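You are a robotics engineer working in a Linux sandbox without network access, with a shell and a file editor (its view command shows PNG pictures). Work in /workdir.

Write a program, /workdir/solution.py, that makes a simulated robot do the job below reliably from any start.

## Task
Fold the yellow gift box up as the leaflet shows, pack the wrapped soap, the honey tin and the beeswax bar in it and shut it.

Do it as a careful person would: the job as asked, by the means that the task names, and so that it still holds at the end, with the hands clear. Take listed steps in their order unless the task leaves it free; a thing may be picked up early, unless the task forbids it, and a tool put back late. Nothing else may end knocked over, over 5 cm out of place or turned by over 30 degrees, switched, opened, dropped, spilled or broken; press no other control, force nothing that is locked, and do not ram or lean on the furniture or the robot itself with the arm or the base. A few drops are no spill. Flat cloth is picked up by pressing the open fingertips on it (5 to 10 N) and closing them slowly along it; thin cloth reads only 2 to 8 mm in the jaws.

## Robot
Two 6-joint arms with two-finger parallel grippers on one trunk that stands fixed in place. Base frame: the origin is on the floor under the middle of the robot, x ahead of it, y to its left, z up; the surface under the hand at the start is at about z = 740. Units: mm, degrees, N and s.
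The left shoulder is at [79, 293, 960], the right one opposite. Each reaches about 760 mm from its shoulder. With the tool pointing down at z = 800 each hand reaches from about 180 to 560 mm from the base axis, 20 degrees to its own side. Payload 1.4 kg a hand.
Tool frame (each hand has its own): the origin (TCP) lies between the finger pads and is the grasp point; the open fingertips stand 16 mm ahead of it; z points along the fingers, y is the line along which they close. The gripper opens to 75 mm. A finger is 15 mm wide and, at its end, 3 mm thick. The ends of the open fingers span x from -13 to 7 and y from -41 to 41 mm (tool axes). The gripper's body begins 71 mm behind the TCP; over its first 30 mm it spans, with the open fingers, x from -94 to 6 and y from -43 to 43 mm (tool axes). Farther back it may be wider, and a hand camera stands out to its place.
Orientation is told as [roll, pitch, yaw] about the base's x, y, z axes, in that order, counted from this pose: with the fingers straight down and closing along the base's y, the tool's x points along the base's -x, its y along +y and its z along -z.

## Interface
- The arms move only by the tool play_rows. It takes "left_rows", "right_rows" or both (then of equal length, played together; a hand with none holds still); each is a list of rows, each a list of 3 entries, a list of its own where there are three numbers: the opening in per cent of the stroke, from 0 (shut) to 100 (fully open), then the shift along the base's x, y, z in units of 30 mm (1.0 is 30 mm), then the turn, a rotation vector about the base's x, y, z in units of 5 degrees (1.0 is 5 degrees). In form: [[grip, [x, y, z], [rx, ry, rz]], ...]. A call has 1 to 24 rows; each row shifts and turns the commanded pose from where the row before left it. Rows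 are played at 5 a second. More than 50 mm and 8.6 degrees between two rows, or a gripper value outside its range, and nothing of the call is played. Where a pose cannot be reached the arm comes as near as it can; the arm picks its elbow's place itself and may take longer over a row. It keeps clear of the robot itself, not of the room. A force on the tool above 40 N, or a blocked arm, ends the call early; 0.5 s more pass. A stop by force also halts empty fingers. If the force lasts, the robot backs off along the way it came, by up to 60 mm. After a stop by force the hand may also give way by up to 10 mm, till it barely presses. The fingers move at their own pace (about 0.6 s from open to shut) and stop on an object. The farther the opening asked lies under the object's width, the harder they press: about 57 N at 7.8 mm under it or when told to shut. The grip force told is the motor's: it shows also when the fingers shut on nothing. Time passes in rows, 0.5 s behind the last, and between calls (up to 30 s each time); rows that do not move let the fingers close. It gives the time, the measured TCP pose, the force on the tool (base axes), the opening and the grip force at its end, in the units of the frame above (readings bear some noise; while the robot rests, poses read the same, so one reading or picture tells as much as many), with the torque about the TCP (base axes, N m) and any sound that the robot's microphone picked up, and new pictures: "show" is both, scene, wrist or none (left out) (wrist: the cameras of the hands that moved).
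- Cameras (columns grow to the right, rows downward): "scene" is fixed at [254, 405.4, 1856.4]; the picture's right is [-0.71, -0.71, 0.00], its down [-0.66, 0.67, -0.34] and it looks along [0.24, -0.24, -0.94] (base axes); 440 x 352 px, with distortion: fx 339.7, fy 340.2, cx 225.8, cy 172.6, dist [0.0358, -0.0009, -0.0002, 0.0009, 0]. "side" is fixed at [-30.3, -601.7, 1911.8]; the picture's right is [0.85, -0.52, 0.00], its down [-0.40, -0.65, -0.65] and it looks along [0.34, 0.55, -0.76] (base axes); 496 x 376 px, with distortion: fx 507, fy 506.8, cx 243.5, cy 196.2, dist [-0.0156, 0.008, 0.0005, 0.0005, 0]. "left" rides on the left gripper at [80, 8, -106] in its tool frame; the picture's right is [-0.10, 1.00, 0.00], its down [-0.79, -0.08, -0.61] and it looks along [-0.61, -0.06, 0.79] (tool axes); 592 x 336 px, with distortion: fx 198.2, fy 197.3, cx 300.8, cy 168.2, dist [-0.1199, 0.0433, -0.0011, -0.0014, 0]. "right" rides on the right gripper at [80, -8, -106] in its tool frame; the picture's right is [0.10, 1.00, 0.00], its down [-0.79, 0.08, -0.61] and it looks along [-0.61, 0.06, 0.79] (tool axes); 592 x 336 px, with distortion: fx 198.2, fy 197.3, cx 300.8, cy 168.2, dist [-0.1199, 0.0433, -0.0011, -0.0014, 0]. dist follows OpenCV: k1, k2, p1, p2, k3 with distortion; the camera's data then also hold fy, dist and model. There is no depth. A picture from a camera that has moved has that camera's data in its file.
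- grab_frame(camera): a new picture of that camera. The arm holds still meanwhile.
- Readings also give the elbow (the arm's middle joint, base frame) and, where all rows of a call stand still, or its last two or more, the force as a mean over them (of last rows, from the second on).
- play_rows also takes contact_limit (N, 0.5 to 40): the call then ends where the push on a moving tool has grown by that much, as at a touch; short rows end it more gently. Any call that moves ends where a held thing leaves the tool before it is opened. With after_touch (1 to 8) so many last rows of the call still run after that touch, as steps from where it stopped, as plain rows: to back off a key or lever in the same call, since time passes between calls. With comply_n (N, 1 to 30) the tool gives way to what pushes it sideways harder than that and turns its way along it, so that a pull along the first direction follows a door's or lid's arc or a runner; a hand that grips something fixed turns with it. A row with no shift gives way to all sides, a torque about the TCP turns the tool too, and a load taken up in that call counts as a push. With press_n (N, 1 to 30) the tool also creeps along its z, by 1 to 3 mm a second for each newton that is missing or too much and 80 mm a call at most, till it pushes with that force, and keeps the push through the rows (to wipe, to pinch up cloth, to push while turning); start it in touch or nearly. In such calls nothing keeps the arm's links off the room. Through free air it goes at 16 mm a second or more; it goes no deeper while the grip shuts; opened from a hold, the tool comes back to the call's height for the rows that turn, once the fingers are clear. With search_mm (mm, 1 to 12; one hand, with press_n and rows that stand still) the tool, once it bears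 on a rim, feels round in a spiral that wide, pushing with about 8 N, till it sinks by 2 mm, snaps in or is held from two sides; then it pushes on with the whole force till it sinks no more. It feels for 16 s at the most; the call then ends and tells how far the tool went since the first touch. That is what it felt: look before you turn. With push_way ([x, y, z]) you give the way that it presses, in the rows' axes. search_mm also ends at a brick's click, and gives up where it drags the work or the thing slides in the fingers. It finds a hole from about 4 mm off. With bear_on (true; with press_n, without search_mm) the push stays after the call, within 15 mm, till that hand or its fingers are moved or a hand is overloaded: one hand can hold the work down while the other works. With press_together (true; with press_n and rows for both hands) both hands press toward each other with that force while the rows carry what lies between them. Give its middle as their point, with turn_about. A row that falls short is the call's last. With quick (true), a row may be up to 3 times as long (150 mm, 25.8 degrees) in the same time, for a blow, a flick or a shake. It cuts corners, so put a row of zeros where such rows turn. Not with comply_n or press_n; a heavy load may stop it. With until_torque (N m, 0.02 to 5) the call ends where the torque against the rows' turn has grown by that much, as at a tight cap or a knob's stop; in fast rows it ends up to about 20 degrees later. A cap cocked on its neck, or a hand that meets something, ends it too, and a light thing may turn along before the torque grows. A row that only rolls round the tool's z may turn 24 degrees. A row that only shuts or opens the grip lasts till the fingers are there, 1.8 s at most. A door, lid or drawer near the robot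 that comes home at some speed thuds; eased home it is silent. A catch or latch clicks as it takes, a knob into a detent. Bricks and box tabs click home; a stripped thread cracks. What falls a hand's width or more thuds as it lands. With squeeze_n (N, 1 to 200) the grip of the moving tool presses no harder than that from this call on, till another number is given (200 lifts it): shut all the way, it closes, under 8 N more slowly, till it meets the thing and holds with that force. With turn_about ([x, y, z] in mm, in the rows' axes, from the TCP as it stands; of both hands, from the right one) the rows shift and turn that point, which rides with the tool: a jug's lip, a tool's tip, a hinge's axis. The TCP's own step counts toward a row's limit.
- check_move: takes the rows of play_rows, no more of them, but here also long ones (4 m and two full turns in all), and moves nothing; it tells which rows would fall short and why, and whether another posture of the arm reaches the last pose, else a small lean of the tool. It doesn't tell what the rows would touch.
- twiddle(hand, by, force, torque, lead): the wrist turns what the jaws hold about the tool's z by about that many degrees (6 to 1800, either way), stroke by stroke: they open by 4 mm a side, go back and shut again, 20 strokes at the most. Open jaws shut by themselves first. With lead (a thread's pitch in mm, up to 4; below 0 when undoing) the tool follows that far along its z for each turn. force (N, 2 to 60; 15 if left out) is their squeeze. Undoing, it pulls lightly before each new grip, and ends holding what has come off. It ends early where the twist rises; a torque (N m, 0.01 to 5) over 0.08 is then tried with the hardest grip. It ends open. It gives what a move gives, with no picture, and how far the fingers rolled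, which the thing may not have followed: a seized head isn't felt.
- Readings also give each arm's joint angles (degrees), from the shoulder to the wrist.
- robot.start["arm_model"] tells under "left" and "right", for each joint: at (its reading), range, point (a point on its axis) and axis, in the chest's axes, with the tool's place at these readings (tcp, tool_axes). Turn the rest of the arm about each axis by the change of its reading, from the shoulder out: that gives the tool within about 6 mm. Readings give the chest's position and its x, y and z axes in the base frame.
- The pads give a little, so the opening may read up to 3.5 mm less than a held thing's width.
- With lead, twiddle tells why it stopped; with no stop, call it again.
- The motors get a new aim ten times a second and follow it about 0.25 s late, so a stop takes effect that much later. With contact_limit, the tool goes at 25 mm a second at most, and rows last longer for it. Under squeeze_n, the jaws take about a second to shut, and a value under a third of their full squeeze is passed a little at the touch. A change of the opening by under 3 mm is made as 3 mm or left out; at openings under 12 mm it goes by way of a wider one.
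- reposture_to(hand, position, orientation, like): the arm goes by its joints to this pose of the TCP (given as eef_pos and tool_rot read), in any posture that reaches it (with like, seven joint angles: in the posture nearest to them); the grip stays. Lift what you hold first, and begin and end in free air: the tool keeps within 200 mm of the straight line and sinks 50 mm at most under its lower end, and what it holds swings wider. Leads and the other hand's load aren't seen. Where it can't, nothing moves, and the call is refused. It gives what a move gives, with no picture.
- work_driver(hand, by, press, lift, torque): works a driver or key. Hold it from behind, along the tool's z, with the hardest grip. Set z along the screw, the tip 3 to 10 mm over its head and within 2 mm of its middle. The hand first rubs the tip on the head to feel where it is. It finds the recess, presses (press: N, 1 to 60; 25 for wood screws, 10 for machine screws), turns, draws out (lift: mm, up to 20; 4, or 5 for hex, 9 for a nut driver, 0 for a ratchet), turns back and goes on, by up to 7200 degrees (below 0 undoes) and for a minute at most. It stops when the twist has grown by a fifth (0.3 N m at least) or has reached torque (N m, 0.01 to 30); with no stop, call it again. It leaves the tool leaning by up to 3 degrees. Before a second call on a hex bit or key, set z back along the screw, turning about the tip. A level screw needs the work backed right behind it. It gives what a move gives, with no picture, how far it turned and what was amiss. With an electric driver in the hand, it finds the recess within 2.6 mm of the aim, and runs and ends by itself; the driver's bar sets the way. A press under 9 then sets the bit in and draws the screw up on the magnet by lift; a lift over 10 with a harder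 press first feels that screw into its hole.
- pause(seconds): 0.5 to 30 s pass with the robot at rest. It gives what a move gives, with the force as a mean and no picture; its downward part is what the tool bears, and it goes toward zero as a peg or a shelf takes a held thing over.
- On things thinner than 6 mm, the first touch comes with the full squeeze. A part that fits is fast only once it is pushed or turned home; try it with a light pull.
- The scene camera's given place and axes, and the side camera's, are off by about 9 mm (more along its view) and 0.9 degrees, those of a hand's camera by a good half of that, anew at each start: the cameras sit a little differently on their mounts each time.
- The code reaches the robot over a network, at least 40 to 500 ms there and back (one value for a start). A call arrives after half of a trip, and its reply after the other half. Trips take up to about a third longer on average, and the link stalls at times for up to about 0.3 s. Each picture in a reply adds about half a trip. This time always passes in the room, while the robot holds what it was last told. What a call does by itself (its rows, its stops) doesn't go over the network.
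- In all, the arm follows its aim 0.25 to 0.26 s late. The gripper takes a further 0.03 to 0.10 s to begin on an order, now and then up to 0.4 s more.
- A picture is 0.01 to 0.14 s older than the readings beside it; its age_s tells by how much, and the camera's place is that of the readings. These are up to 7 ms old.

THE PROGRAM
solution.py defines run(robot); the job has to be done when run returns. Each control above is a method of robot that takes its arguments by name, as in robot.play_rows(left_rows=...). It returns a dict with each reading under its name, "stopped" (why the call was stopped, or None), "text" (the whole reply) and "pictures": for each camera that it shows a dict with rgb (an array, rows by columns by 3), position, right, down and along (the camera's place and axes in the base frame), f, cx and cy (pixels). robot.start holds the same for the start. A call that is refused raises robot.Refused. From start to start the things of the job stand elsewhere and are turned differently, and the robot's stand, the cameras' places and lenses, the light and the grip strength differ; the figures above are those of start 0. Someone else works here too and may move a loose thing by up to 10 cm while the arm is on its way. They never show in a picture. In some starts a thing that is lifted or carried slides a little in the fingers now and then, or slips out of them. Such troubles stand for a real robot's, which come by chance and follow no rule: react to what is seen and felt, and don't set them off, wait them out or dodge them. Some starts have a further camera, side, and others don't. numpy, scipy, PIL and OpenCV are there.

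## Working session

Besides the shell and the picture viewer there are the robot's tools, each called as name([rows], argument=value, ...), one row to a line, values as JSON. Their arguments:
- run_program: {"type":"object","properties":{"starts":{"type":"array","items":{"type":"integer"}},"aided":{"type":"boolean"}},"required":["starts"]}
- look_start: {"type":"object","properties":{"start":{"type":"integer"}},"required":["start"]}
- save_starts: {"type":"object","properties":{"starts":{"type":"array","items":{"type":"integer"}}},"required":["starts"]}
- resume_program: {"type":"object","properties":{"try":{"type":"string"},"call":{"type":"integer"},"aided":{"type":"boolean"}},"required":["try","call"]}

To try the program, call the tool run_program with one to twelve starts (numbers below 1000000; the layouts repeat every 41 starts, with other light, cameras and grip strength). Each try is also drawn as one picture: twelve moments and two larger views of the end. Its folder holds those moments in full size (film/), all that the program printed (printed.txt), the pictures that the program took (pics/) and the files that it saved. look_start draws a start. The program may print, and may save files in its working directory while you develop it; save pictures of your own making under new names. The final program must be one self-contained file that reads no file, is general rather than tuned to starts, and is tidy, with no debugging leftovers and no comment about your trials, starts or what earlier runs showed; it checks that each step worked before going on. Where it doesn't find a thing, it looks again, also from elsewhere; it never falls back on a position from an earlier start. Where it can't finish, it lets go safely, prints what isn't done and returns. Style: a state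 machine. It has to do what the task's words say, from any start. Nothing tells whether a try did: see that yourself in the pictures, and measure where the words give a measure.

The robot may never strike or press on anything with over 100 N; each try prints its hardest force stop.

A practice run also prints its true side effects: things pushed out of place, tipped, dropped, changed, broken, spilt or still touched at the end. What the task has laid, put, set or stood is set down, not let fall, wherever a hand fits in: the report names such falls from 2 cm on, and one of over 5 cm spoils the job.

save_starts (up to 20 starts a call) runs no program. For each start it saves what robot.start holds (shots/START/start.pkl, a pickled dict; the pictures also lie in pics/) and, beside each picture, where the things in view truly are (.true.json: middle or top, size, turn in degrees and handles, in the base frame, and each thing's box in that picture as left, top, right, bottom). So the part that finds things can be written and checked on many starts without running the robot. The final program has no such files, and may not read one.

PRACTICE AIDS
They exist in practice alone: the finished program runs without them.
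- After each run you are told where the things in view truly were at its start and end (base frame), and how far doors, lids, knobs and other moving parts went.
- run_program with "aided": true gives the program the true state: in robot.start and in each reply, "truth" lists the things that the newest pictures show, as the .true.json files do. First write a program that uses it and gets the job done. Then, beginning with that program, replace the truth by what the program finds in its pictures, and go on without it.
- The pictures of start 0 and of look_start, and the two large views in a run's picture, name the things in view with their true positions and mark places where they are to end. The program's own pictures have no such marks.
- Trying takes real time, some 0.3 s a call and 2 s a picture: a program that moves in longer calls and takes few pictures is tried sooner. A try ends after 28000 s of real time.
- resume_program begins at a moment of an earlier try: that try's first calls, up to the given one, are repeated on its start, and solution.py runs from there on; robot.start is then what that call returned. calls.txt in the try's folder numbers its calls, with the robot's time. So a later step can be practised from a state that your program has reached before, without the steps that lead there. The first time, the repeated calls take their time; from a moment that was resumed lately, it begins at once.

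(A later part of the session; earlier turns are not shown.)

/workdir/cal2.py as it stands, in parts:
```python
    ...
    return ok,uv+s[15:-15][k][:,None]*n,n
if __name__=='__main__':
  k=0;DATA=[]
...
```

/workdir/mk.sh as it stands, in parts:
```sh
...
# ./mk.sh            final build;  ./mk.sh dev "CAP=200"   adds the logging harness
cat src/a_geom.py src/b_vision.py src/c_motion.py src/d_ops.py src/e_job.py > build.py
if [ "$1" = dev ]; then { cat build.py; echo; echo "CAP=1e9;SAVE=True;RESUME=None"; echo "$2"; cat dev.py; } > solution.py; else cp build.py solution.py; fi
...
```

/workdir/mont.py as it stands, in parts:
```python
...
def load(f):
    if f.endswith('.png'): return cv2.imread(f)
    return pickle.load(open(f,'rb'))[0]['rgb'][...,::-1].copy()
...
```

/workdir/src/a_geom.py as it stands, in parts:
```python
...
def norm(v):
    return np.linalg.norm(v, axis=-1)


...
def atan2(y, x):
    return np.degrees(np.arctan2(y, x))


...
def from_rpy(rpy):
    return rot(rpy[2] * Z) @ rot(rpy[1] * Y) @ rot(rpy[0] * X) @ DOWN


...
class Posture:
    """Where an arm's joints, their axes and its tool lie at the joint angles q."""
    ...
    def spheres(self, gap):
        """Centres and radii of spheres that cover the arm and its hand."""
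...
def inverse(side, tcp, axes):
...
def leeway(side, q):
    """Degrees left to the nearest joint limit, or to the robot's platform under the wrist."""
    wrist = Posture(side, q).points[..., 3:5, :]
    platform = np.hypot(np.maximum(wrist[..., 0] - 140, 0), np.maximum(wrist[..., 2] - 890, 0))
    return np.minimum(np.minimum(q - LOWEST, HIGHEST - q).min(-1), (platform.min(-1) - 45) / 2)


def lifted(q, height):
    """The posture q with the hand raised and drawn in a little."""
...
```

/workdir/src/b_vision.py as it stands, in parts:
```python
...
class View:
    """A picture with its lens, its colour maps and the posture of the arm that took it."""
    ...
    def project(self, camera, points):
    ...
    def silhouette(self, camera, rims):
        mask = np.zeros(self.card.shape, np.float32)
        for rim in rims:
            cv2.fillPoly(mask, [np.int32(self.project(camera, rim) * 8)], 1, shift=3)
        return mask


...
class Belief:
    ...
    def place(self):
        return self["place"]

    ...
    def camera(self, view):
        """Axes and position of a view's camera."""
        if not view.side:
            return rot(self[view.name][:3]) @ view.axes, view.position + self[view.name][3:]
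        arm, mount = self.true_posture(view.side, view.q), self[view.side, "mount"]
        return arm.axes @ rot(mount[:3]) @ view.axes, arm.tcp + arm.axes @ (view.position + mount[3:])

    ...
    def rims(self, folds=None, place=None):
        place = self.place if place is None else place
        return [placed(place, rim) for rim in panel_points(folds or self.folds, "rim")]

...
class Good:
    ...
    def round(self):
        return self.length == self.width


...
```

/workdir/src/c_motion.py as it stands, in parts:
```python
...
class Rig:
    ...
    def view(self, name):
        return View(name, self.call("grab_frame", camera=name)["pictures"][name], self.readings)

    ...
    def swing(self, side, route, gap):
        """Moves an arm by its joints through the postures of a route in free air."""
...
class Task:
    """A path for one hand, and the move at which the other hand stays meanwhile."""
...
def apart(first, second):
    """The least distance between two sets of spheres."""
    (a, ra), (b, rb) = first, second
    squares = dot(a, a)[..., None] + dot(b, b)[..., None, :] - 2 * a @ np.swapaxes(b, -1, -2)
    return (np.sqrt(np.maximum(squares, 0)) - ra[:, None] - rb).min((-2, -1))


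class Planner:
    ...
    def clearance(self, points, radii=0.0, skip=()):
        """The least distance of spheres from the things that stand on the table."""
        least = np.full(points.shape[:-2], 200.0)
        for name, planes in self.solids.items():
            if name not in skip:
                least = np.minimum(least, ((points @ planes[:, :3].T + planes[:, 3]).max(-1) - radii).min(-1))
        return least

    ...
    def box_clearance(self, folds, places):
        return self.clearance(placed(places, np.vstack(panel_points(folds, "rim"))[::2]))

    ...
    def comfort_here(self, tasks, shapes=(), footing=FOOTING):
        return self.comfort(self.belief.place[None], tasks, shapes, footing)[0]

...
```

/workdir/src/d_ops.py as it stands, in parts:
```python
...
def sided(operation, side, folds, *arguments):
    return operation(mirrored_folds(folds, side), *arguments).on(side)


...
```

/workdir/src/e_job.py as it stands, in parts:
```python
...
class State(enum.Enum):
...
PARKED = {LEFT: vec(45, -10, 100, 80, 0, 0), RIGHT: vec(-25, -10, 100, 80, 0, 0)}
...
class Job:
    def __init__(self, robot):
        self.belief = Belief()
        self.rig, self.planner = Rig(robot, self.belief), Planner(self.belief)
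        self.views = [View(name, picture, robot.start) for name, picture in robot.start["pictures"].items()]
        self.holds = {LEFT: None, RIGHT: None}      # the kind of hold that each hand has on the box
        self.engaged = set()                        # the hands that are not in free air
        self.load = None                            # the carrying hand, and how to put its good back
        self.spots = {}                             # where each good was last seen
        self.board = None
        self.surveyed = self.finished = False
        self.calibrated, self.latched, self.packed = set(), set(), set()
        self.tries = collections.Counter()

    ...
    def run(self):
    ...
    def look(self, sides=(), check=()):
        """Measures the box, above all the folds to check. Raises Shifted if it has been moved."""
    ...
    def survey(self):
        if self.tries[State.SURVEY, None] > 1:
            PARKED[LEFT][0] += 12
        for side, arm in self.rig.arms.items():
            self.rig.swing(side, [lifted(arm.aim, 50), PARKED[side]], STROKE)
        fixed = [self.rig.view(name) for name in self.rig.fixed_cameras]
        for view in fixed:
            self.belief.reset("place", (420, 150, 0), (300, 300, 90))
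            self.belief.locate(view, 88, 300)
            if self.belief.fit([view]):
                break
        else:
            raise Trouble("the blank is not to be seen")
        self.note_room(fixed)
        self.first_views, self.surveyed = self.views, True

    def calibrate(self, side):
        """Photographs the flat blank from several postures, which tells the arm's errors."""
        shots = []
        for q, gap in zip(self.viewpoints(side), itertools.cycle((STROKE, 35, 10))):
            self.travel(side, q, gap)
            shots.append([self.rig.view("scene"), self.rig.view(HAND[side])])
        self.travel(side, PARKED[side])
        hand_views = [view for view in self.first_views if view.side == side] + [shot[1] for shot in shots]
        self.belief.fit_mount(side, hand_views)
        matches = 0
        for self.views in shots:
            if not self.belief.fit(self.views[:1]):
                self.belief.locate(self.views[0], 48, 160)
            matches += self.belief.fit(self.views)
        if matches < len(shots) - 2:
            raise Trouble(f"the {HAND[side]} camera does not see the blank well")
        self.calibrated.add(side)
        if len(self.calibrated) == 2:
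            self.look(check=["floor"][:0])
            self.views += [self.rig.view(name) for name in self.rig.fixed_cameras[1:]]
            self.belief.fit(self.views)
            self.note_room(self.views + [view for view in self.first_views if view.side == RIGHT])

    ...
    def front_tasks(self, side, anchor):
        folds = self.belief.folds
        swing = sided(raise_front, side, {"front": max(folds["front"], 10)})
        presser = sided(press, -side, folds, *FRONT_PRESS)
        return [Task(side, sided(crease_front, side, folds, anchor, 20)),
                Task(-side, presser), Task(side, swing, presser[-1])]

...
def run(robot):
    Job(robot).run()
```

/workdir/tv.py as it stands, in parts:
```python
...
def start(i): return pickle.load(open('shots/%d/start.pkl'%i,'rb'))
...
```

```bash
cd /workdir && cat tv.py && cat t3.py | head -60 && python3 -c "
import pickle
s=pickle.load(open('shots/0/start.pkl','rb'))
for k,v in s.items():
    print(k, type(v), (v if k not in ('pictures','arm_model','text') else ''))
print(s['text'][:1500])
"; ls runs | tail -20; cat shots/0/pics/*scene.true.json | head -80
```

```text
import pickle,json,glob,time,sys
for f in('a_geom','b_vision'): exec(open('src/%s.py'%f).read())
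np.set_printoptions(precision=1,suppress=True,linewidth=200)
def truth(i):
    T={}
    for f in glob.glob('shots/%d/pics/*.true.json'%i):
        for t in json.load(open(f))['things']: T[t['name']]=t
    return T
def start(i): return pickle.load(open('shots/%d/start.pkl'%i,'rb'))
def draw(B,v,scale=1,feat=False):
    im=v.rgb[...,::-1].copy() if not feat else cv2.applyColorMap(np.uint8(np.clip((v.gold+.2)/.7,0,1)*255),cv2.COLORMAP_TURBO)
    im=cv2.resize(im,None,fx=scale,fy=scale,interpolation=cv2.INTER_CUBIC);cam=B.camera(v)
    for r in B.rims(): cv2.polylines(im,[np.int32(((v.project(cam,r)+.5)*scale-.5)*8)],True,(255,120,0),1,cv2.LINE_AA,3)
    px,n,zoom,_,_=B.outline_rows(v,cam,B.card_edges(),B.rims())
    if len(px):
        sl=np.hypot(.6,1.2*zoom);o,f=find_edges(v.gold,v.usable,px,n,2.5*sl,3,FLOOR)
        for p,a,b,c in zip(px,o,f,sl): cv2.circle(im,tuple(np.int32((p+.5)*scale)),2,(0,0,255) if b<FALL else (0,160,0) if abs(a)<1.6*c else (255,0,255),-1)
    return im
FLOOR,FALL=.12,.09
def sheet(ims,cols,out='v/m.png'):
    h=max(i.shape[0] for i in ims);w=max(i.shape[1] for i in ims);o=np.zeros((-(-len(ims)//cols)*h,cols*w,3),np.uint8)
    for k,i in enumerate(ims): o[k//cols*h:k//cols*h+i.shape[0],k%cols*w:k%cols*w+i.shape[1]]=i
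    cv2.imwrite(out,o)
exec(open('tv.py').read())
import collections;C=collections.Counter();E={c:[] for c in('scene','side','right')};tt=0
for i in range(40):
    s=start(i);T=truth(i);B=Belief();V={c:View(c,p,s) for c,p in s['pictures'].items()}
    B.locate(V['scene'],50,250);B.fit([V['scene']]);out=[]
    for sd in HAND: B.fit_mount(sd,[V[HAND[sd]]])
    for c in('left','side'): ok=B.fit([V[c]])
    for g in GOODS:
        t=T.get(g.name)
        for c in('scene','side','right'):
            t0=time.time();S=sorted(spot_good(g,V[c],B.camera(V[c]),748),key=lambda a:a[0]);tt=max(tt,time.time()-t0);vis=any(x['name']==g.name for x in json.load(open('shots/%d/pics/000_%s.true.json'%(i,c)))['things'])
            if not t: continue
            good=[(m,p) for m,p in S if norm(p[:2]-t['centre'][:2])<45];bad=[(m,p) for m,p in S if norm(p[:2]-t['centre'][:2])>=45]
            C[g.name,c,'hit' if good else 'miss' if vis else '-']+=1
            if good and not g.round: E[c].append((good[0][1][2]-t['yaw']+90)%180-90)
            if bad: out.append('%s %s X%.1f(%d,%d) good %s'%(g.name,c,bad[0][0],*bad[0][1][:2],good and round(good[0][0],1)))
            if not good and vis and c=='scene': out.append('miss '+g.name)
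    if out: print(i,' | '.join(out))
    if i in(3,5,13,18,33):
        Q=[]
        for c in('scene','side'):
            cam=B.camera(V[c]);o=spot_leaflet(V[c],cam);q=cv2.approxPolyDP(np.float32(o[:,:2]),30,True)[:,0];Q.append((cam[1],q))
        for a in Q[0][1]:
            b=Q[1][1][norm(Q[1][1]-a).argmin()];u,w=vec(*a,740)-Q[0][0],vec(*b,740)-Q[1][0];k=np.linalg.lstsq(np.c_[u,-w],Q[1][0]-Q[0][0],rcond=None)[0];print('   L',i,a,Q[0][0]+k[0]*u,norm(Q[0][0]+k[0]*u-Q[1][0]-k[1]*w).round())
print(sorted(C.items()),tt);print({c:np.percentile(np.abs(e),[50,95,100]) for c,e in E.items()})
stopped <class 'NoneType'> None
text <class 'str'> 
t <class 'float'> 0.0
left_eef_pos <class 'list'> [350.0, 184.3, 953.7]
left_tool_rot <class 'list'> [0.1, -0.2, 0.0]
left_wrist_force <class 'list'> [0.3, 0.3, 0.0]
left_moment <class 'list'> [-0.01, -0.01, -0.01]
left_finger_gap <class 'float'> 75.0
left_gripper_force <class 'float'> 0.1
left_joint angles <class 'list'> [19.2, 17.9, 0.0, 89.8, 72.2, 90.2, 19.2]
left_elbow <class 'list'> [155.2, 267.1, 1211.0]
right_eef_pos <class 'list'> [346.9, -187.3, 953.1]
right_tool_rot <class 'list'> [0.3, 0.1, 0.0]
right_wrist_force <class 'list'> [0.0, -0.1, -0.6]
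right_moment <class 'list'> [0.03, 0.0, -0.03]
right_finger_gap <class 'float'> 75.0
right_gripper_force <class 'float'> 0.1
right_joint angles <class 'list'> [18.7, 17.2, 0.0, 90.8, 72.0, 89.7, 18.7]
right_elbow <class 'list'> [152.9, -269.0, 1211.8]
chest position <class 'list'> [0.1, -0.1, 960.2]
chest axes <class 'list'> [[1.0, 0.0, 0.0], [0.0, 1.0, 0.0], [0.0, 0.0, 1.0]]
pictures <class 'dict'> 
arm_model <class 'dict'> 
t: 0.0
left_eef_pos: [350.0, 184.3, 953.7]
left_tool_rot: [0.1, -0.2, 0.0]
left_wrist_force: [0.3, 0.3, 0.0]
left_moment: [-0.01, -0.01, -0.01]
left_finger_gap: 75.0
left_gripper_force: 0.1
left_joint angles: [19.2, 17.9, 0.0, 89.8, 72.2, 90.2, 19.2]
left_elbow: [155.2, 267.1, 1211.0]
right_eef_pos: [346.9, -187.3, 953.1]
right_tool_rot: [0.3, 0.1, 0.0]
right_wrist_force: [0.0, -0.1, -0.6]
right_moment: [0.03, 0.0, -0.03]
right_finger_gap: 75.0
right_gripper_force: 0.1
right_joint angles: [18.7, 17.2, 0.0, 90.8, 72.0, 89.7, 18.7]
right_elbow: [152.9, -269.0, 1211.8]
chest position: [0.1, -0.1, 960.2]
chest axes: [[1.0, 0.0, 0.0], [0.0, 1.0, 0.0], [0.0, 0.0, 1.0]]
036_start0
037_start0
038_start0
039_start0
040_start0
041_start0
042_start0
043_start0
044_start0
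045_start0
046_start0
047_start0
048_start0
049_start0
050_start0
051_start0
052_start0
053_start0
054_start0
055_start0
{"time_s": 0.0, "things": [{"name": "yellow gift box", "centre": [371.0, 201.0, 741.0], "size": [176.0, 103.0, 3.0], "yaw": -100.0, "tilt": 0, "foot_top_z": [740.0, 743.0], "box": [217, 206, 277, 254]}, {"name": "wrapped soap", "centre": [510.0, -228.0, 756.0], "size": [78.0, 48.0, 17.0], "yaw": -108.0, "tilt": 0, "foot_top_z": [748.0, 765.0], "box": [289, 108, 313, 128]}, {"name": "yellow gift box inside", "top": [375.0, 200.0, 743.0], "size": [132.0, 76.0], "yaw": -100.0}, {"name": "honey tin", "centre": [338.0, -181.0, 757.0], "size": [56.0, 56.0, 18.0], "yaw": -105.0, "tilt": 0, "foot_top_z": [748.0, 766.0], "box": [321, 148, 338, 164]}, {"name": "beeswax bar", "centre": [425.0, -204.0, 756.0], "size": [75.0, 34.0, 16.0], "yaw": -101.0, "tilt": 0, "foot_top_z": [748.0, 764.0], "box": [303, 127, 326, 145]}, {"name": "goods board", "centre": [425.0, -204.0, 744.0], "size": [130.0, 280.0, 8.0], "yaw": -105.0, "tilt": 0, "foot_top_z": [740.0, 748.0], "box": [278, 101, 351, 177]}, {"name": "yellow gift box front wall", "centre": [284.0, 216.0, 741.0], "moves": "turns", "axis": [0.17, 0.98, 0.0], "pivot": [320.0, 210.0, 741.0], "now": 0.0, "shut_open": [90.0, 0.0], "box": [236, 224, 288, 273]}, {"name": "yellow gift box back wall", "centre": [458.0, 186.0, 741.0], "moves": "turns", "axis": [-0.17, -0.98, 0.0], "pivot": [421.0, 192.0, 741.0], "now": -0.0, "shut_open": [90.0, 0.0], "box": [205, 192, 241, 227]}, {"name": "yellow gift box right outer wall", "centre": [349.0, 78.0, 741.0], "moves": "turns", "axis": [-0.98, 0.17, 0.0], "pivot": [355.0, 114.0, 741.0], "now": -0.0, "shut_open": [90.0, 0.0]}, {"name": "yellow gift box right front ear", "centre":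 [267.0, 110.0, 741.0], "handles": [[268.0, 93.0, 741.0]], "moves": "turns", "axis": [-0.98, 0.17, 0.0], "pivot": [269.0, 133.0, 741.0], "now": -0.0, "shut_open": [90.0, 0.0]}, {"name": "yellow gift box right back ear", "centre": [437.0, 80.0, 741.0], "handles": [[431.0, 64.0, 741.0]], "moves": "turns", "axis": [-0.98, 0.17, 0.0], "pivot": [443.0, 102.0, 741.0], "now": 0.0, "shut_open": [90.0, 0.0]}, {"name": "yellow gift box left front ear", "centre": [304.0, 322.0, 741.0], "handles": [[311.0, 338.0, 741.0]], "moves": "turns", "axis": [0.98, -0.17, 0.0], "pivot": [298.0, 300.0, 741.0], "now": -0.0, "shut_open": [90.0, 0.0], "box": [225, 254, 249, 277]}, {"name": "yellow gift box left outer wall", "centre": [392.0, 324.0, 741.0], "moves": "turns", "axis": [0.98, -0.17, 0.0], "pivot": [386.0, 288.0, 741.0], "now": -0.0, "shut_open": [90.0, 0.0], "box": [199, 228, 235, 267]}, {"name": "yellow gift box right wall top", "centre": [342.0, 39.0, 741.0], "moves": "turns", "axis": [-0.98, 0.17, 0.0], "pivot": [343.0, 42.0, 741.0], "now": 0.0, "shut_open": [90.0, 0.0]}, {"name": "yellow gift box left back ear", "centre": [474.0, 292.0, 741.0], "handles": [[474.0, 309.0, 741.0]], "moves": "turns", "axis": [0.98, -0.17, 0.0], "pivot": [473.0, 269.0, 741.0], "now": 0.0, "shut_open": [90.0, 0.0], "box": [197, 211, 217, 234]}, {"name": "yellow gift box left wall top", "centre": [399.0, 363.0, 741.0], "moves": "turns", "axis": [0.98, -0.17, 0.0], "pivot": [399.0, 360.0, 741.0], "now": 0.0, "shut_open": [90.0, 0.0], "box": [198, 241, 216, 267]}]}
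```

```bash
cd /workdir && python3 - <<'E'
import re
s=open('src/e_job.py').read()
s=s.replace('''            self.look(check=["floor"][:0])
''','''            self.views = [self.rig.view("scene")]
''')
s=s.replace('''        self.views = [View(name, picture, robot.start) for name, picture in robot.start["pictures"].items()]
''','''        self.first_views = [View(name, picture, robot.start) for name, picture in robot.start["pictures"].items()]
        self.views = []
''')
s=s.replace("        self.first_views, self.surveyed = self.views, True\n","        self.surveyed = True\n")
s=s.replace('''            self.views = [self.rig.view("scene")]
            self.views += [self.rig.view(name) for name in self.rig.fixed_cameras[1:]]
''','''            self.views = [self.rig.view(name) for name in self.rig.fixed_cameras]
''')
s=s.replace('''        if self.tries[State.SURVEY, None] > 1:
            PARKED[LEFT][0] += 12
        for side, arm in self.rig.arms.items():
            self.rig.swing(side, [lifted(arm.aim, 50), PARKED[side]], STROKE)
''','''        aside = vec(15 * (self.tries[State.SURVEY, None] - 1), 0, 0, 0, 0, 0)
        for side, arm in self.rig.arms.items():
            self.rig.swing(side, [lifted(arm.aim, 50), PARKED[side] + side * aside], STROKE)
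''')
open('src/e_job.py','w').write(s)
E
cat > stub.py <<'E'
"""offline stand-in for the robot: python3 stub.py START [START...] [-v]"""
import sys,pickle,json,glob,time,traceback,os
os.environ.setdefault('OMP_NUM_THREADS','1');os.environ.setdefault('OPENBLAS_NUM_THREADS','1')
for f in('a_geom','b_vision','c_motion','d_ops','e_job'): exec(compile(open('src/%s.py'%f).read(),'src/%s.py'%f,'exec'))
cv2.setNumThreads(1)
np.set_printoptions(precision=1,suppress=True,linewidth=200)
V='-v' in sys.argv
def truth(i):
    T={}
    for f in glob.glob('shots/%d/pics/*.true.json'%i):
        for t in json.load(open(f))['things']: T[t['name']]=t
    return T
def to_rpy(R):
    M=R@DOWN.T
    return [atan2(M[2,1],M[2,2]),np.degrees(np.arcsin(-np.clip(M[2,0],-1,1))),atan2(M[1,0],M[0,0])]
class Stub:
    class Refused(Exception): pass
    def __init__(s,i):
        s.start=pickle.load(open('shots/%d/start.pkl'%i,'rb'));s.t=0;s.cpu=0;s.calls=0;s.pics=0;s.rows=0;s.last=time.process_time()
        s.pose={n:[vec(*s.start[n+'_eef_pos']),from_rpy(s.start[n+'_tool_rot']),75.] for n in('left','right')}
        s.mount={n:View(n,s.start['pictures'][n],s.start) for n in s.pose};s.worst=99
    def tick(s,dt):
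        c=time.process_time()-s.last;s.cpu+=c;s.t+=dt+.3+c;s.calls+=1
    def reply(s,**k):
        r=dict(stopped=None,text='heard: click',t=s.t,pictures={})
        for n,(p,R,g) in s.pose.items(): r.update({n+'_eef_pos':list(p),n+'_tool_rot':to_rpy(R),n+'_finger_gap':g})
        r.update(k);s.last=time.process_time();return r
    def play_rows(s,left_rows=None,right_rows=None,**k):
        n=len(left_rows or right_rows);assert 1<=n<=24;s.tick(n/5+.5);s.rows+=n
        json.dumps([left_rows,right_rows,k])
        for name,rows in(('left',left_rows),('right',right_rows)):
            for g,d,w in rows or []:
                assert 0<=g<=100 and norm(vec(*d))*30<=50 and norm(vec(*w))*5<=8.6,(g,d,w)
                P=s.pose[name];P[0]=P[0]+30*vec(*d);P[1]=rot(5*vec(*w))@P[1];P[2]=g*.75
                sd=1 if name=='left' else -1;q=inverse(sd,P[0],P[1]);lw=leeway(sd,q);s.worst=min(s.worst,lw)
                if norm(Posture(sd,q).tcp-P[0])>1: print('   !! unreachable',name,P[0])
        return s.reply()
    def pause(s,seconds): assert .5<=seconds<=30;s.tick(seconds);return s.reply()
    def reposture_to(s,**k): json.dumps(k);s.tick(1);return s.reply()
    def grab_frame(s,camera):
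        s.tick(.15);s.pics+=1;J=s.job;p=dict(s.start['pictures'][camera])
        if camera in s.pose:
            P=s.pose[camera];m=s.mount[camera];A=P[1]@m.axes
            p.update(position=list(P[0]+P[1]@m.position),right=list(A[:,0]),down=list(A[:,1]),along=list(A[:,2]))
        elif not J.tries[State.CREASE_FRONT,None]: return s.reply(pictures={camera:p})
        v=View(camera,p,s.reply());m=cv2.GaussianBlur(v.silhouette(J.belief.camera(v),J.belief.rims()),(0,0),.7)[...,None]
        p['rgb']=np.uint8(m*vec(215,190,70)+(1-m)*vec(170,125,85))
        return s.reply(pictures={camera:p})
def _gap(self,side):
    g=self.arms[side].goal
    if g is not None and g.expect: return np.mean(g.expect)
    J=self.robot.job
    return 40 if J.load else self.readings[HAND[side]+'_finger_gap']
Rig.gap=_gap
def spot_good(good,view,camera,support):
    p=GP.get(good)
    if p is None: return []
    u=view.project(camera,vec(*p[:2],755))
    return [(1,p.copy())] if (u>10).all() and (u<np.flip(view.card.shape)-10).all() else []
_put=Job.put
def put(self,good,side,path,place):
    _put(self,good,side,path,place)
    GP[good]=None if place is None else place.copy()
Job.put=put
_ns=Job.next_state
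def ns(self):
    r=_ns(self);R=self.rig.robot
    LOG.append('%5.0f cpu%4.0f %-13s %-12s at %s %s'%(R.t,R.cpu,r[0].name,getattr(r[1],'name',r[1]),self.belief.place.round(),{HAND[k][0]:v for k,v in self.holds.items() if v}))
    if V: print(LOG[-1])
    return r
Job.next_state=ns
_carry=Job.carry
def carry(self,side,legs):
    CARRY.append(HAND[side][0]+self.holds[side][0:2]);
    if V: print('        carry',HAND[side],self.holds[side],np.array(legs).round().tolist())
    _carry(self,side,legs)
Job.carry=carry
_rec=Job.recover
def rec(self):
    if V: traceback.print_exc(limit=-4)
    _rec(self)
Job.recover=rec
def one(i):
    global GP,LOG,CARRY
    T=truth(i);GP={g:vec(*T[g.name]['centre'][:2],T[g.name]['yaw']) for g in GOODS if g.name in T};LOG=[];CARRY=[]
    R=Stub(i);J=R.job=Job(R);print('== start',i)
    try: J.run()
    except Exception: traceback.print_exc();print(LOG[-1])
    print('   t %.0f cpu %.0f calls %d rows %d pics %d worst leeway %.1f'%(R.t,R.cpu,R.calls,R.rows,R.pics,R.worst),' '.join(CARRY),flush=True)
    return J
if __name__=='__main__':
    for i in [int(a) for a in sys.argv[1:] if a[0]!='-']: J=one(i)
E
timeout 550 python3 stub.py 0 -v 2>&1 | tail -70
```

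```text
Traceback (most recent call last):
  File "/workdir/stub.py", line 87, in one
    try: J.run()
         ~~~~~^^
  File "src/e_job.py", line 56, in run
    getattr(self, state.name.lower())(*[subject] * (subject is not None))
    ~~~~~~~~~~~~~~~~~~~~~~~~~~~~~~~~~^^^^^^^^^^^^^^^^^^^^^^^^^^^^^^^^^^^^
  File "src/e_job.py", line 696, in fold_wing
    self.lid_station([-side], [fold_wing] + [shut_lid] * last)
                                            ~~~~~~~~~~~^~~~~~
TypeError: can't multiply sequence by non-int of type 'numpy.bool'
== start 0
    0 cpu   0 SURVEY        None         at [400. 200.   0.] {}
    7 cpu   0 CALIBRATE     1            at [365. 193. -10.] {}
   35 cpu   0 CALIBRATE     -1           at [365. 193. -10.] {}
   61 cpu   2 CREASE_FRONT  None         at [365. 195. -10.] {}
   87 cpu   2 RAISE_FRONT   None         at [365. 195. -10.] {}
  128 cpu   3 RAISE_BACK    None         at [364. 195. -11.] {}
  174 cpu   4 FOLD_EARS     -1           at [362. 196. -11.] {}
        carry left front [[361.0, 218.0, -0.0], [360.0, 240.0, 10.0]]
  221 cpu   5 CREASE_FLAP   -1           at [359. 240.  10.] {'l': 'front'}
  245 cpu   5 FOLD_EARS     1            at [359. 241.  10.] {'l': 'front'}
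        carry right front [[379.0, 200.0, 10.0], [400.0, 160.0, 10.0]]
  296 cpu   6 CREASE_FLAP   1            at [399. 161.  10.] {'r': 'front'}
  319 cpu   6 ROLL_WALL     -1           at [399. 161.  10.] {'r': 'front'}
        carry right front [[409.0, 180.0, 5.0], [420.0, 200.0, 0.0]]
  369 cpu   7 ROLL_WALL     1            at [419. 200.   0.] {'r': 'wall'}
  399 cpu   7 PACK          wrapped soap at [418. 200.  -0.] {'l': 'latch'}
        carry left wall [[409.0, 170.0, 10.0], [400.0, 140.0, 20.0]]
  445 cpu   8 PACK          beeswax bar  at [399. 140.  20.] {}
  468 cpu   8 PACK          honey tin    at [399. 140.  20.] {}
  491 cpu   9 CREASE_TUCK   None         at [399. 140.  20.] {}
        carry left wall [[419.0, 170.0, 10.0], [440.0, 200.0, 0.0]]
  535 cpu   9 FOLD_WING     -1           at [439. 201.   0.] {'l': 'wall'}
  535 cpu   9 FOLD_WING     -1           at [439. 201.   0.] {'l': 'wall'}
   t 535 cpu 9 calls 332 rows 1311 pics 107 worst leeway 2.3 lfr rfr rfr lwa lwa
```

```bash
cd /workdir && sed -i 's/\[fold_wing\] + \[shut_lid\] \* last/[fold_wing, shut_lid] if last else [fold_wing]/' src/e_job.py && (timeout 560 python3 stub.py $(seq 0 19) > /tmp/s1.txt 2>&1 & timeout 560 python3 stub.py $(seq 20 39) > /tmp/s2.txt 2>&1; wait); cat /tmp/s1.txt /tmp/s2.txt | cut -c1-200 | uniq -c | cut -c5- | head -230
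```

```text
  1 == start 0
  1 The box is folded, packed and shut.
  1    t 653 cpu 11 calls 410 rows 1564 pics 126 worst leeway 2.3 lfr rfr rfr lwa lwa rwa
  1 == start 1
  1 Not done: pressing the lid home keeps failing. Side walls latched: 2 of 2. Goods not packed: none. Lid at 85 of 90 degrees.
  1    t 763 cpu 13 calls 488 rows 1792 pics 164 worst leeway 1.2 lfl lfr lfr lfr rfr rfr lwa lwa rwa
  1 == start 2
  5 Trouble in creasing the front wall: there is no place with room for the front wall
  1 Not done: creasing the front wall keeps failing. Side walls latched: 0 of 2. Goods not packed: wrapped soap, beeswax bar, honey tin. Lid at -0 of 90 degrees.
  1    t 105 cpu 10 calls 92 rows 170 pics 52 worst leeway 3.8 
  1 == start 3
  1 Not done: packing (wrapped soap) keeps failing. Side walls latched: 2 of 2. Goods not packed: wrapped soap, beeswax bar, honey tin. Lid at -9 of 90 degrees.
  1    t 481 cpu 9 calls 327 rows 1130 pics 133 worst leeway 0.1 lfl lfr lfr lfr rfr rfr lwa
  1 == start 4
  1 Not done: pressing the lid home keeps failing. Side walls latched: 2 of 2. Goods not packed: none. Lid at 80 of 90 degrees.
  1    t 746 cpu 13 calls 475 rows 1744 pics 157 worst leeway 3.8 lfr lfr lfr rfr rfr lwa lwa rwa
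  1 == start 5
  1 The box is folded, packed and shut.
  1    t 649 cpu 12 calls 411 rows 1536 pics 126 worst leeway 3.8 lfr lfr rfr lwa lwa rwa
  1 == start 6
  1 Not done: pressing the lid home keeps failing. Side walls latched: 2 of 2. Goods not packed: none. Lid at 84 of 90 degrees.
  1    t 733 cpu 13 calls 467 rows 1712 pics 155 worst leeway 3.8 lfr lfr lfr rfr lwa lwa rwa
  1 == start 7
  5 Trouble in creasing the front wall: there is no place with room for the front wall
  1 Not done: creasing the front wall keeps failing. Side walls latched: 0 of 2. Goods not packed: wrapped soap, beeswax bar, honey tin. Lid at -2 of 90 degrees.
  1    t 107 cpu 11 calls 92 rows 175 pics 52 worst leeway 3.8 
  1 == start 8
  1 The box is folded, packed and shut.
  1    t 656 cpu 12 calls 413 rows 1563 pics 126 worst leeway 3.2 lfr lfr rfr rfr lwa lwa rwa
  1 == start 9
  1 Not done: pressing the lid home keeps failing. Side walls latched: 2 of 2. Goods not packed: none. Lid at 83 of 90 degrees.
  1    t 777 cpu 15 calls 491 rows 1818 pics 167 worst leeway 3.8 lfl lfr lfr lfr rfr lwa lwa rwa
  1 == start 10
  5 Trouble in creasing the front wall: there is no place with room for the front wall
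  1 Not done: creasing the front wall keeps failing. Side walls latched: 0 of 2. Goods not packed: wrapped soap, beeswax bar, honey tin. Lid at -2 of 90 degrees.
  1    t 108 cpu 12 calls 92 rows 177 pics 52 worst leeway 6.0 
  1 == start 11
  5 Trouble in creasing the front wall: there is no place with room for the front wall
  1 Not done: creasing the front wall keeps failing. Side walls latched: 0 of 2. Goods not packed: wrapped soap, beeswax bar, honey tin. Lid at -2 of 90 degrees.
  1    t 108 cpu 12 calls 92 rows 172 pics 52 worst leeway 3.8 
  1 == start 12
  1 Not done: packing (wrapped soap) keeps failing. Side walls latched: 2 of 2. Goods not packed: wrapped soap, beeswax bar, honey tin. Lid at -8 of 90 degrees.
  1    t 471 cpu 11 calls 316 rows 1110 pics 133 worst leeway 3.8 lfl lfr lfr rfr rfr lwa
  1 == start 13
  1 The box is folded, packed and shut.
  1    t 655 cpu 11 calls 419 rows 1537 pics 126 worst leeway 3.8 lfr lfr lfr rfr lwa lwa rwa
  1 == start 14
  1 Not done: pressing the lid home keeps failing. Side walls latched: 2 of 2. Goods not packed: none. Lid at 82 of 90 degrees.
  1    t 731 cpu 12 calls 469 rows 1693 pics 153 worst leeway 3.8 lfr lfr lfr rfr rfr lwa lwa rwa
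  1 == start 15
  1 The box is folded, packed and shut.
  1    t 664 cpu 13 calls 422 rows 1572 pics 131 worst leeway 3.8 lfl lfr lfr lfr rfr lwa lwa rwa
  1 == start 16
  5 Trouble in rolling a side wall in: there is no place with room for this step
  1 Not done: rolling a side wall in (right) keeps failing. Side walls latched: 0 of 2. Goods not packed: wrapped soap, beeswax bar, honey tin. Lid at -10 of 90 degrees.
  1    t 472 cpu 18 calls 302 rows 1096 pics 122 worst leeway 3.8 lfl lfr lfr rfr
  1 == start 17
  2 Trouble in creasing the front wall: there is no place with room for the front wall
  5 Trouble in raising the front wall: there is no place with room for the front wall
  1 Not done: raising the front wall keeps failing. Side walls latched: 0 of 2. Goods not packed: wrapped soap, beeswax bar, honey tin. Lid at -3 of 90 degrees.
  1    t 126 cpu 15 calls 108 rows 190 pics 60 worst leeway 4.2 
  1 == start 18
  1 The box is folded, packed and shut.
  1    t 671 cpu 11 calls 428 rows 1590 pics 131 worst leeway 3.8 lfl lfr lfr lfr rfr lwa lwa rwa
  1 == start 19
  5 Trouble in creasing the front wall: there is no place with room for the front wall
  1 Not done: creasing the front wall keeps failing. Side walls latched: 0 of 2. Goods not packed: wrapped soap, beeswax bar, honey tin. Lid at -0 of 90 degrees.
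  1    t 109 cpu 9 calls 92 rows 191 pics 52 worst leeway 3.6 
  1 == start 20
  1 Not done: pressing the lid home keeps failing. Side walls latched: 2 of 2. Goods not packed: none. Lid at 77 of 90 degrees.
  1    t 766 cpu 12 calls 485 rows 1812 pics 156 worst leeway 0.9 lfr lfr lfr rfr lwa lwa rwa
  1 == start 21
  5 Trouble in creasing the front wall: there is no place with room for the front wall
  1 Not done: creasing the front wall keeps failing. Side walls latched: 0 of 2. Goods not packed: wrapped soap, beeswax bar, honey tin. Lid at -1 of 90 degrees.
  1    t 106 cpu 9 calls 92 rows 174 pics 52 worst leeway 3.8 
  1 == start 22
  1 Not done: pressing the lid home keeps failing. Side walls latched: 2 of 2. Goods not packed: none. Lid at 80 of 90 degrees.
  1    t 742 cpu 13 calls 469 rows 1753 pics 157 worst leeway 3.1 lfr lfr rfr rfr lwa lwa rwa
  1 == start 23
  1 The box is folded, packed and shut.
  1    t 696 cpu 13 calls 445 rows 1638 pics 143 worst leeway 3.8 lfl lfr lfr lfr rfr lwa lwa rwa
  1 == start 24
  1 The box is folded, packed and shut.
  1    t 756 cpu 15 calls 474 rows 1813 pics 159 worst leeway 3.8 lfl lfr lfr rfr rfr lwa lwa rwa
  1 == start 25
  5 Trouble in creasing the front wall: there is no place with room for the front wall
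  1 Not done: creasing the front wall keeps failing. Side walls latched: 0 of 2. Goods not packed: wrapped soap, beeswax bar, honey tin. Lid at -3 of 90 degrees.
  1    t 110 cpu 11 calls 92 rows 192 pics 52 worst leeway 3.8 
  1 == start 26
  1 Not done: packing (beeswax bar) keeps failing. Side walls latched: 2 of 2. Goods not packed: beeswax bar, honey tin. Lid at -8 of 90 degrees.
  1    t 513 cpu 10 calls 342 rows 1228 pics 136 worst leeway 0.1 lfl lfr lfr lfr rfr lwa
  1 == start 27
  1 The box is folded, packed and shut.
  1    t 665 cpu 14 calls 424 rows 1563 pics 131 worst leeway 3.8 lfl lfr lfr rfr rfr lwa lwa rwa
  1 == start 28
  1 Not done: packing (wrapped soap) keeps failing. Side walls latched: 2 of 2. Goods not packed: wrapped soap, beeswax bar, honey tin. Lid at -8 of 90 degrees.
  1    t 485 cpu 11 calls 318 rows 1174 pics 133 worst leeway 2.1 lfl lfr lfr rfr rfr lwa
  1 == start 29
  1 Not done: pressing the lid home keeps failing. Side walls latched: 2 of 2. Goods not packed: none. Lid at 80 of 90 degrees.
  1    t 735 cpu 13 calls 471 rows 1702 pics 155 worst leeway 3.8 lfr lfr lfr rfr lwa lwa rwa
  1 == start 30
  5 Trouble in creasing the front wall: there is no place with room for the front wall
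  1 Not done: creasing the front wall keeps failing. Side walls latched: 0 of 2. Goods not packed: wrapped soap, beeswax bar, honey tin. Lid at -1 of 90 degrees.
  1    t 113 cpu 11 calls 92 rows 206 pics 52 worst leeway 4.5 
  1 == start 31
  1 The box is folded, packed and shut.
  1    t 679 cpu 13 calls 429 rows 1615 pics 131 worst leeway 3.8 lfl lfr lfr lfr rfr rfr lwa lwa rwa
  1 == start 32
  4 Trouble in creasing the front wall: there is no place with room for the front wall
  4 Trouble in raising the front wall: there is no place with room for the front wall
  1 Not done: raising the front wall keeps failing. Side walls latched: 0 of 2. Goods not packed: wrapped soap, beeswax bar, honey tin. Lid at -2 of 90 degrees.
  1    t 159 cpu 20 calls 125 rows 268 pics 69 worst leeway 3.8 lfl
  1 == start 33
  5 Trouble in creasing the front wall: there is no place with room for the front wall
  1 Not done: creasing the front wall keeps failing. Side walls latched: 0 of 2. Goods not packed: wrapped soap, beeswax bar, honey tin. Lid at -1 of 90 degrees.
  1    t 110 cpu 11 calls 92 rows 189 pics 52 worst leeway 3.8 
  1 == start 34
  1 The box is folded, packed and shut.
  1    t 699 cpu 14 calls 441 rows 1649 pics 138 worst leeway 3.8 lfl lfr lfr rfr rfr lwa lwa rwa
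  1 == start 35
  1 Not done: pressing the lid home keeps failing. Side walls latched: 2 of 2. Goods not packed: none. Lid at 79 of 90 degrees.
  1    t 731 cpu 13 calls 471 rows 1680 pics 155 worst leeway 1.9 lfr lfr rfr rfr lwa lwa rwa
  1 == start 36
  1 Not done: pressing the lid home keeps failing. Side walls latched: 2 of 2. Goods not packed: none. Lid at 81 of 90 degrees.
  1    t 748 cpu 13 calls 477 rows 1759 pics 162 worst leeway 2.8 lfl lfr lfr rfr lwa lwa rwa
  1 == start 37
  1 Trouble in packing: the right hand cannot reach that far
  1 Trouble in withdrawing: the right hand cannot reach that far
  1 Trouble in packing: the right hand cannot reach that far
  1 Trouble in withdrawing: the right hand cannot reach that far
  1 Trouble in packing: the right hand cannot reach that far
  1 Trouble in withdrawing: the right hand cannot reach that far
  1 Trouble in packing: the right hand cannot reach that far
  1 Trouble in withdrawing: the right hand cannot reach that far
  1 Trouble in packing: the right hand cannot reach that far
  1 Trouble in withdrawing: the right hand cannot reach that far
  1 Not done: packing (wrapped soap) keeps failing. Side walls latched: 2 of 2. Goods not packed: wrapped soap, beeswax bar, honey tin. Lid at -7 of 90 degrees.
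  1    t 516 cpu 12 calls 333 rows 1244 pics 137 worst leeway 0.1 lfl lfr lfr rfr rfr lwa
  1 == start 38
  1 Not done: packing (wrapped soap) keeps failing. Side walls latched: 2 of 2. Goods not packed: wrapped soap, beeswax bar, honey tin. Lid at -8 of 90 degrees.
  1    t 474 cpu 10 calls 319 rows 1117 pics 133 worst leeway 4.1 lfl lfr lfr lfr rfr lwa
  1 == start 39
  1 Not done: packing (wrapped soap) keeps failing. Side walls latched: 2 of 2. Goods not packed: wrapped soap, beeswax bar, honey tin. Lid at -9 of 90 degrees.
  1    t 478 cpu 9 calls 321 rows 1134 pics 133 worst leeway 1.9 lfl lfr lfr lfr rfr lwa
```

```bash
cd /workdir && cat > d1.py <<'E'
from stub import *
import stub
class Stop(Exception): pass
def upto(i,state,subject=None):
    T=truth(i);stub.GP={g:vec(*T[g.name]['centre'][:2],T[g.name]['yaw']) for g in GOODS if g.name in T};stub.LOG=[];stub.CARRY=[]
    R=Stub(i);J=R.job=Job(R);o=J.next_state
    def n():
        r=o()
        if r[0] is state and subject in(None,r[1]): raise Stop
        return r
    J.next_state=n
    try: J.run()
    except Stop: pass
    return J
if __name__=='__main__':
  for i in (2,7,10,11,17,19,21,25,30,32,33):
    J=upto(i,State.CREASE_FRONT);P=J.planner;pl=J.belief.place
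    print(i,pl,'edge %.0f'%P.table_edge,'board',J.board,truth(i)['goods board']['centre'],truth(i)['goods board']['yaw'],'boxclear %.0f'%P.box_clearance(J.belief.folds,pl[None])[0])
    for way in itertools.product((LEFT,RIGHT),(1,-1)):
        ts=J.front_tasks(*way);print('   ',way,[('%.0f'%min(P.leeway(t.side,m,pl) for m in t.path),'%.0f'%min(P.clearance(*P.spheres(t.side,m,pl)) for m in t.path)) for t in ts],'apart %.0f'%min(apart(P.spheres(ts[2].side,m,pl),P.spheres(-ts[2].side,ts[2].partner,pl)) for m in ts[2].path))
    print('    flat',[(sd,o,'%.0f'%P.comfort_here([Task(sd,sided(grip_flat,sd,{},*o))],footing=FOOTING*.3)) for sd in HAND for o in GRIPS['flat'][1]])
E
timeout 500 python3 d1.py
```

```text
2 [497.3 271.3  12.9] edge 335 board [ 571.3 -175.3   18. ] [556.0, -150.0, 744.0] 17.0 boxclear 38
    (1, 1) [('-7', '200'), ('-12', '75'), ('20', '200')] apart 96
    (1, -1) [('-3', '200'), ('-12', '75'), ('20', '200')] apart 96
    (-1, 1) [('-26', '77'), ('28', '200'), ('-12', '87')] apart 87
    (-1, -1) [('-27', '67'), ('28', '200'), ('-12', '87')] apart 87
    flat [(1, (0,), '21'), (1, (-45,), '21'), (1, (45,), '21'), (-1, (0,), '-inf'), (-1, (-45,), '-inf'), (-1, (45,), '-inf')]Traceback (most recent call last):
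  File "/workdir/d1.py", line 18, in <module>
    print(i,pl,'edge %.0f'%P.table_edge,'board',J.board,truth(i)['goods board']['centre'],truth(i)['goods board']['yaw'],'boxclear %.0f'%P.box_clearance(J.belief.folds,pl[None])[0])
                                                        ~~~~~~~~^^^^^^^^^^^^^^^
KeyError: 'goods board'
```

```bash
cd /workdir && sed -i "s/truth(i)\['goods board'\]\['centre'\],truth(i)\['goods board'\]\['yaw'\]/[truth(i).get('goods board',{}).get(k) for k in('centre','yaw')]/" d1.py && timeout 500 python3 d1.py
```

```text
2 [497.3 271.3  12.9] edge 335 board [ 571.3 -175.3   18. ] [[556.0, -150.0, 744.0], 17.0] boxclear 38
    (1, 1) [('-7', '200'), ('-12', '75'), ('20', '200')] apart 96
    (1, -1) [('-3', '200'), ('-12', '75'), ('20', '200')] apart 96
    (-1, 1) [('-26', '77'), ('28', '200'), ('-12', '87')] apart 87
    (-1, -1) [('-27', '67'), ('28', '200'), ('-12', '87')] apart 87
    flat [(1, (0,), '21'), (1, (-45,), '21'), (1, (45,), '21'), (-1, (0,), '-inf'), (-1, (-45,), '-inf'), (-1, (45,), '-inf')]
7 [461.2 340.4 -10. ] edge 302 board [636.7 -76.   78. ] [None, None] boxclear 29
    (1, 1) [('3', '164'), ('-13', '75'), ('25', '156')] apart 98
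    (1, -1) [('-2', '158'), ('-13', '75'), ('25', '156')] apart 98
    (-1, 1) [('-18', '136'), ('-18', '102'), ('-31', '77')] apart -35
    (-1, -1) [('-46', '115'), ('-18', '102'), ('-31', '77')] apart -35
    flat [(1, (0,), '21'), (1, (-45,), '21'), (1, (45,), '21'), (-1, (0,), '-inf'), (-1, (-45,), '-inf'), (-1, (45,), '-inf')]
10 [381.7 289.7  31.5] edge 197 board [ 466.  -168.7  168. ] [None, None] boxclear 58
    (1, 1) [('20', '149'), ('-13', '88'), ('-13', '185')] apart 78
    (1, -1) [('-2', '158'), ('-13', '88'), ('-13', '185')] apart 78
    (-1, 1) [('-25', '90'), ('43', '200'), ('-13', '82')] apart 107
    (-1, -1) [('-26', '72'), ('43', '200'), ('-13', '82')] apart 107
    flat [(1, (0,), '21'), (1, (-45,), '21'), (1, (45,), '21'), (-1, (0,), '-inf'), (-1, (-45,), '-inf'), (-1, (45,), '-inf')]
11 [322.7 232.    2.8] edge 174 board [468.  -95.3 174. ] [[458.0, -90.0, 744.0], -7.0] boxclear 32
    (1, 1) [('13', '100'), ('47', '39'), ('-15', '114')] apart 57
    (1, -1) [('8', '97'), ('47', '39'), ('-15', '114')] apart 57
    (-1, 1) [('-12', '110'), ('42', '67'), ('-28', '54')] apart 40
    (-1, -1) [('-40', '77'), ('42', '67'), ('-28', '54')] apart 40
    flat [(1, (0,), '21'), (1, (-45,), '21'), (1, (45,), '21'), (-1, (0,), '-inf'), (-1, (-45,), '-inf'), (-1, (45,), '-inf')]
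17 [305.7 126.4  24.4] edge 130 board [ 460.7 -306.   168. ] [None, None] boxclear 32
    (1, 1) [('14', '151'), ('44', '100'), ('-60', '193')] apart 57
    (1, -1) [('-49', '174'), ('44', '100'), ('-60', '193')] apart 57
    (-1, 1) [('-21', '117'), ('21', '200'), ('-7', '100')] apart 57
    (-1, -1) [('-8', '125'), ('21', '200'), ('-7', '100')] apart 57
    flat [(1, (0,), '21'), (1, (-45,), '21'), (1, (45,), '21'), (-1, (0,), '-inf'), (-1, (-45,), '-inf'), (-1, (45,), '21')]
19 [510.2 277.3 -27.8] edge 332 board [ 521.  -163.7   78. ] [[510.0, -173.0, 744.0], 80.0] boxclear 112
    (1, 1) [('-7', '200'), ('-12', '126'), ('-11', '200')] apart 64
    (1, -1) [('-22', '200'), ('-12', '126'), ('-11', '200')] apart 64
    (-1, 1) [('-12', '87'), ('-20', '200'), ('-47', '148')] apart -34
    (-1, -1) [('-60', '106'), ('-20', '200'), ('-47', '148')] apart -34
    flat [(1, (0,), '21'), (1, (-45,), '21'), (1, (45,), '21'), (-1, (0,), '-inf'), (-1, (-45,), '-inf'), (-1, (45,), '-inf')]
21 [488.4 226.2  -2.7] edge 340 board [ 708.3 -167.   111. ] [None, None] boxclear 69
    (1, 1) [('-7', '200'), ('-13', '138'), ('26', '200')] apart 72
    (1, -1) [('-6', '200'), ('-13', '138'), ('26', '200')] apart 72
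    (-1, 1) [('-17', '153'), ('8', '194'), ('-14', '179')] apart 40
    (-1, -1) [('-29', '184'), ('8', '194'), ('-14', '179')] apart 40
    flat [(1, (0,), '21'), (1, (-45,), '21'), (1, (45,), '21'), (-1, (0,), '-inf'), (-1, (-45,), '-inf'), (-1, (45,), '-inf')]
25 [462.6 156.6  32.1] edge 276 board [ 533.3 -264.3   84. ] [None, None] boxclear 14
    (1, 1) [('9', '200'), ('-13', '94'), ('-24', '174')] apart 58
    (1, -1) [('-30', '200'), ('-13', '94'), ('-24', '174')] apart 58
    (-1, 1) [('-24', '116'), ('49', '200'), ('-13', '105')] apart 82
    (-1, -1) [('-25', '113'), ('49', '200'), ('-13', '105')] apart 82
    flat [(1, (0,), '21'), (1, (-45,), '21'), (1, (45,), '21'), (-1, (0,), '-inf'), (-1, (-45,), '-inf'), (-1, (45,), '-inf')]
30 [459.2  90.4  -2.3] edge 311 board [ 603. -316.   24.] [[598.0, -325.0, 744.0], 25.0] boxclear 54
    (1, 1) [('-11', '172'), ('46', '74'), ('19', '134')] apart 57
    (1, -1) [('-2', '127'), ('46', '74'), ('19', '134')] apart 57
    (-1, 1) [('-17', '129'), ('42', '68'), ('-8', '130')] apart 57
    (-1, -1) [('-22', '152'), ('42', '68'), ('-8', '130')] apart 57
    flat [(1, (0,), '21'), (1, (-45,), '21'), (1, (45,), '21'), (-1, (0,), '-inf'), (-1, (-45,), '-inf'), (-1, (45,), '-inf')]
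32 [356.1  78.9  29.2] edge 177 board [ 434.3 -294.3  108. ] [[415.0, -289.0, 744.0], -72.0] boxclear 72
    (1, 1) [('28', '189'), ('32', '110'), ('-55', '200')] apart 57
    (1, -1) [('-53', '200'), ('32', '110'), ('-55', '200')] apart 57
    (-1, 1) [('-24', '157'), ('25', '200'), ('27', '119')] apart 57
    (-1, -1) [('-16', '154'), ('25', '200'), ('27', '119')] apart 57
    flat [(1, (0,), '21'), (1, (-45,), '21'), (1, (45,), '21'), (-1, (0,), '12'), (-1, (-45,), '11'), (-1, (45,), '21')]
33 [414.6 307.1   5.4] edge 262 board [488.  -87.7 132. ] [None, None] boxclear 19
    (1, 1) [('11', '178'), ('-13', '73'), ('9', '200')] apart 83
    (1, -1) [('10', '200'), ('-13', '73'), ('9', '200')] apart 83
    (-1, 1) [('-19', '106'), ('20', '170'), ('-15', '109')] apart 21
    (-1, -1) [('-30', '124'), ('20', '170'), ('-15', '109')] apart 21
    flat [(1, (0,), '21'), (1, (-45,), '21'), (1, (45,), '21'), (-1, (0,), '-inf'), (-1, (-45,), '-inf'), (-1, (45,), '-inf')]
```

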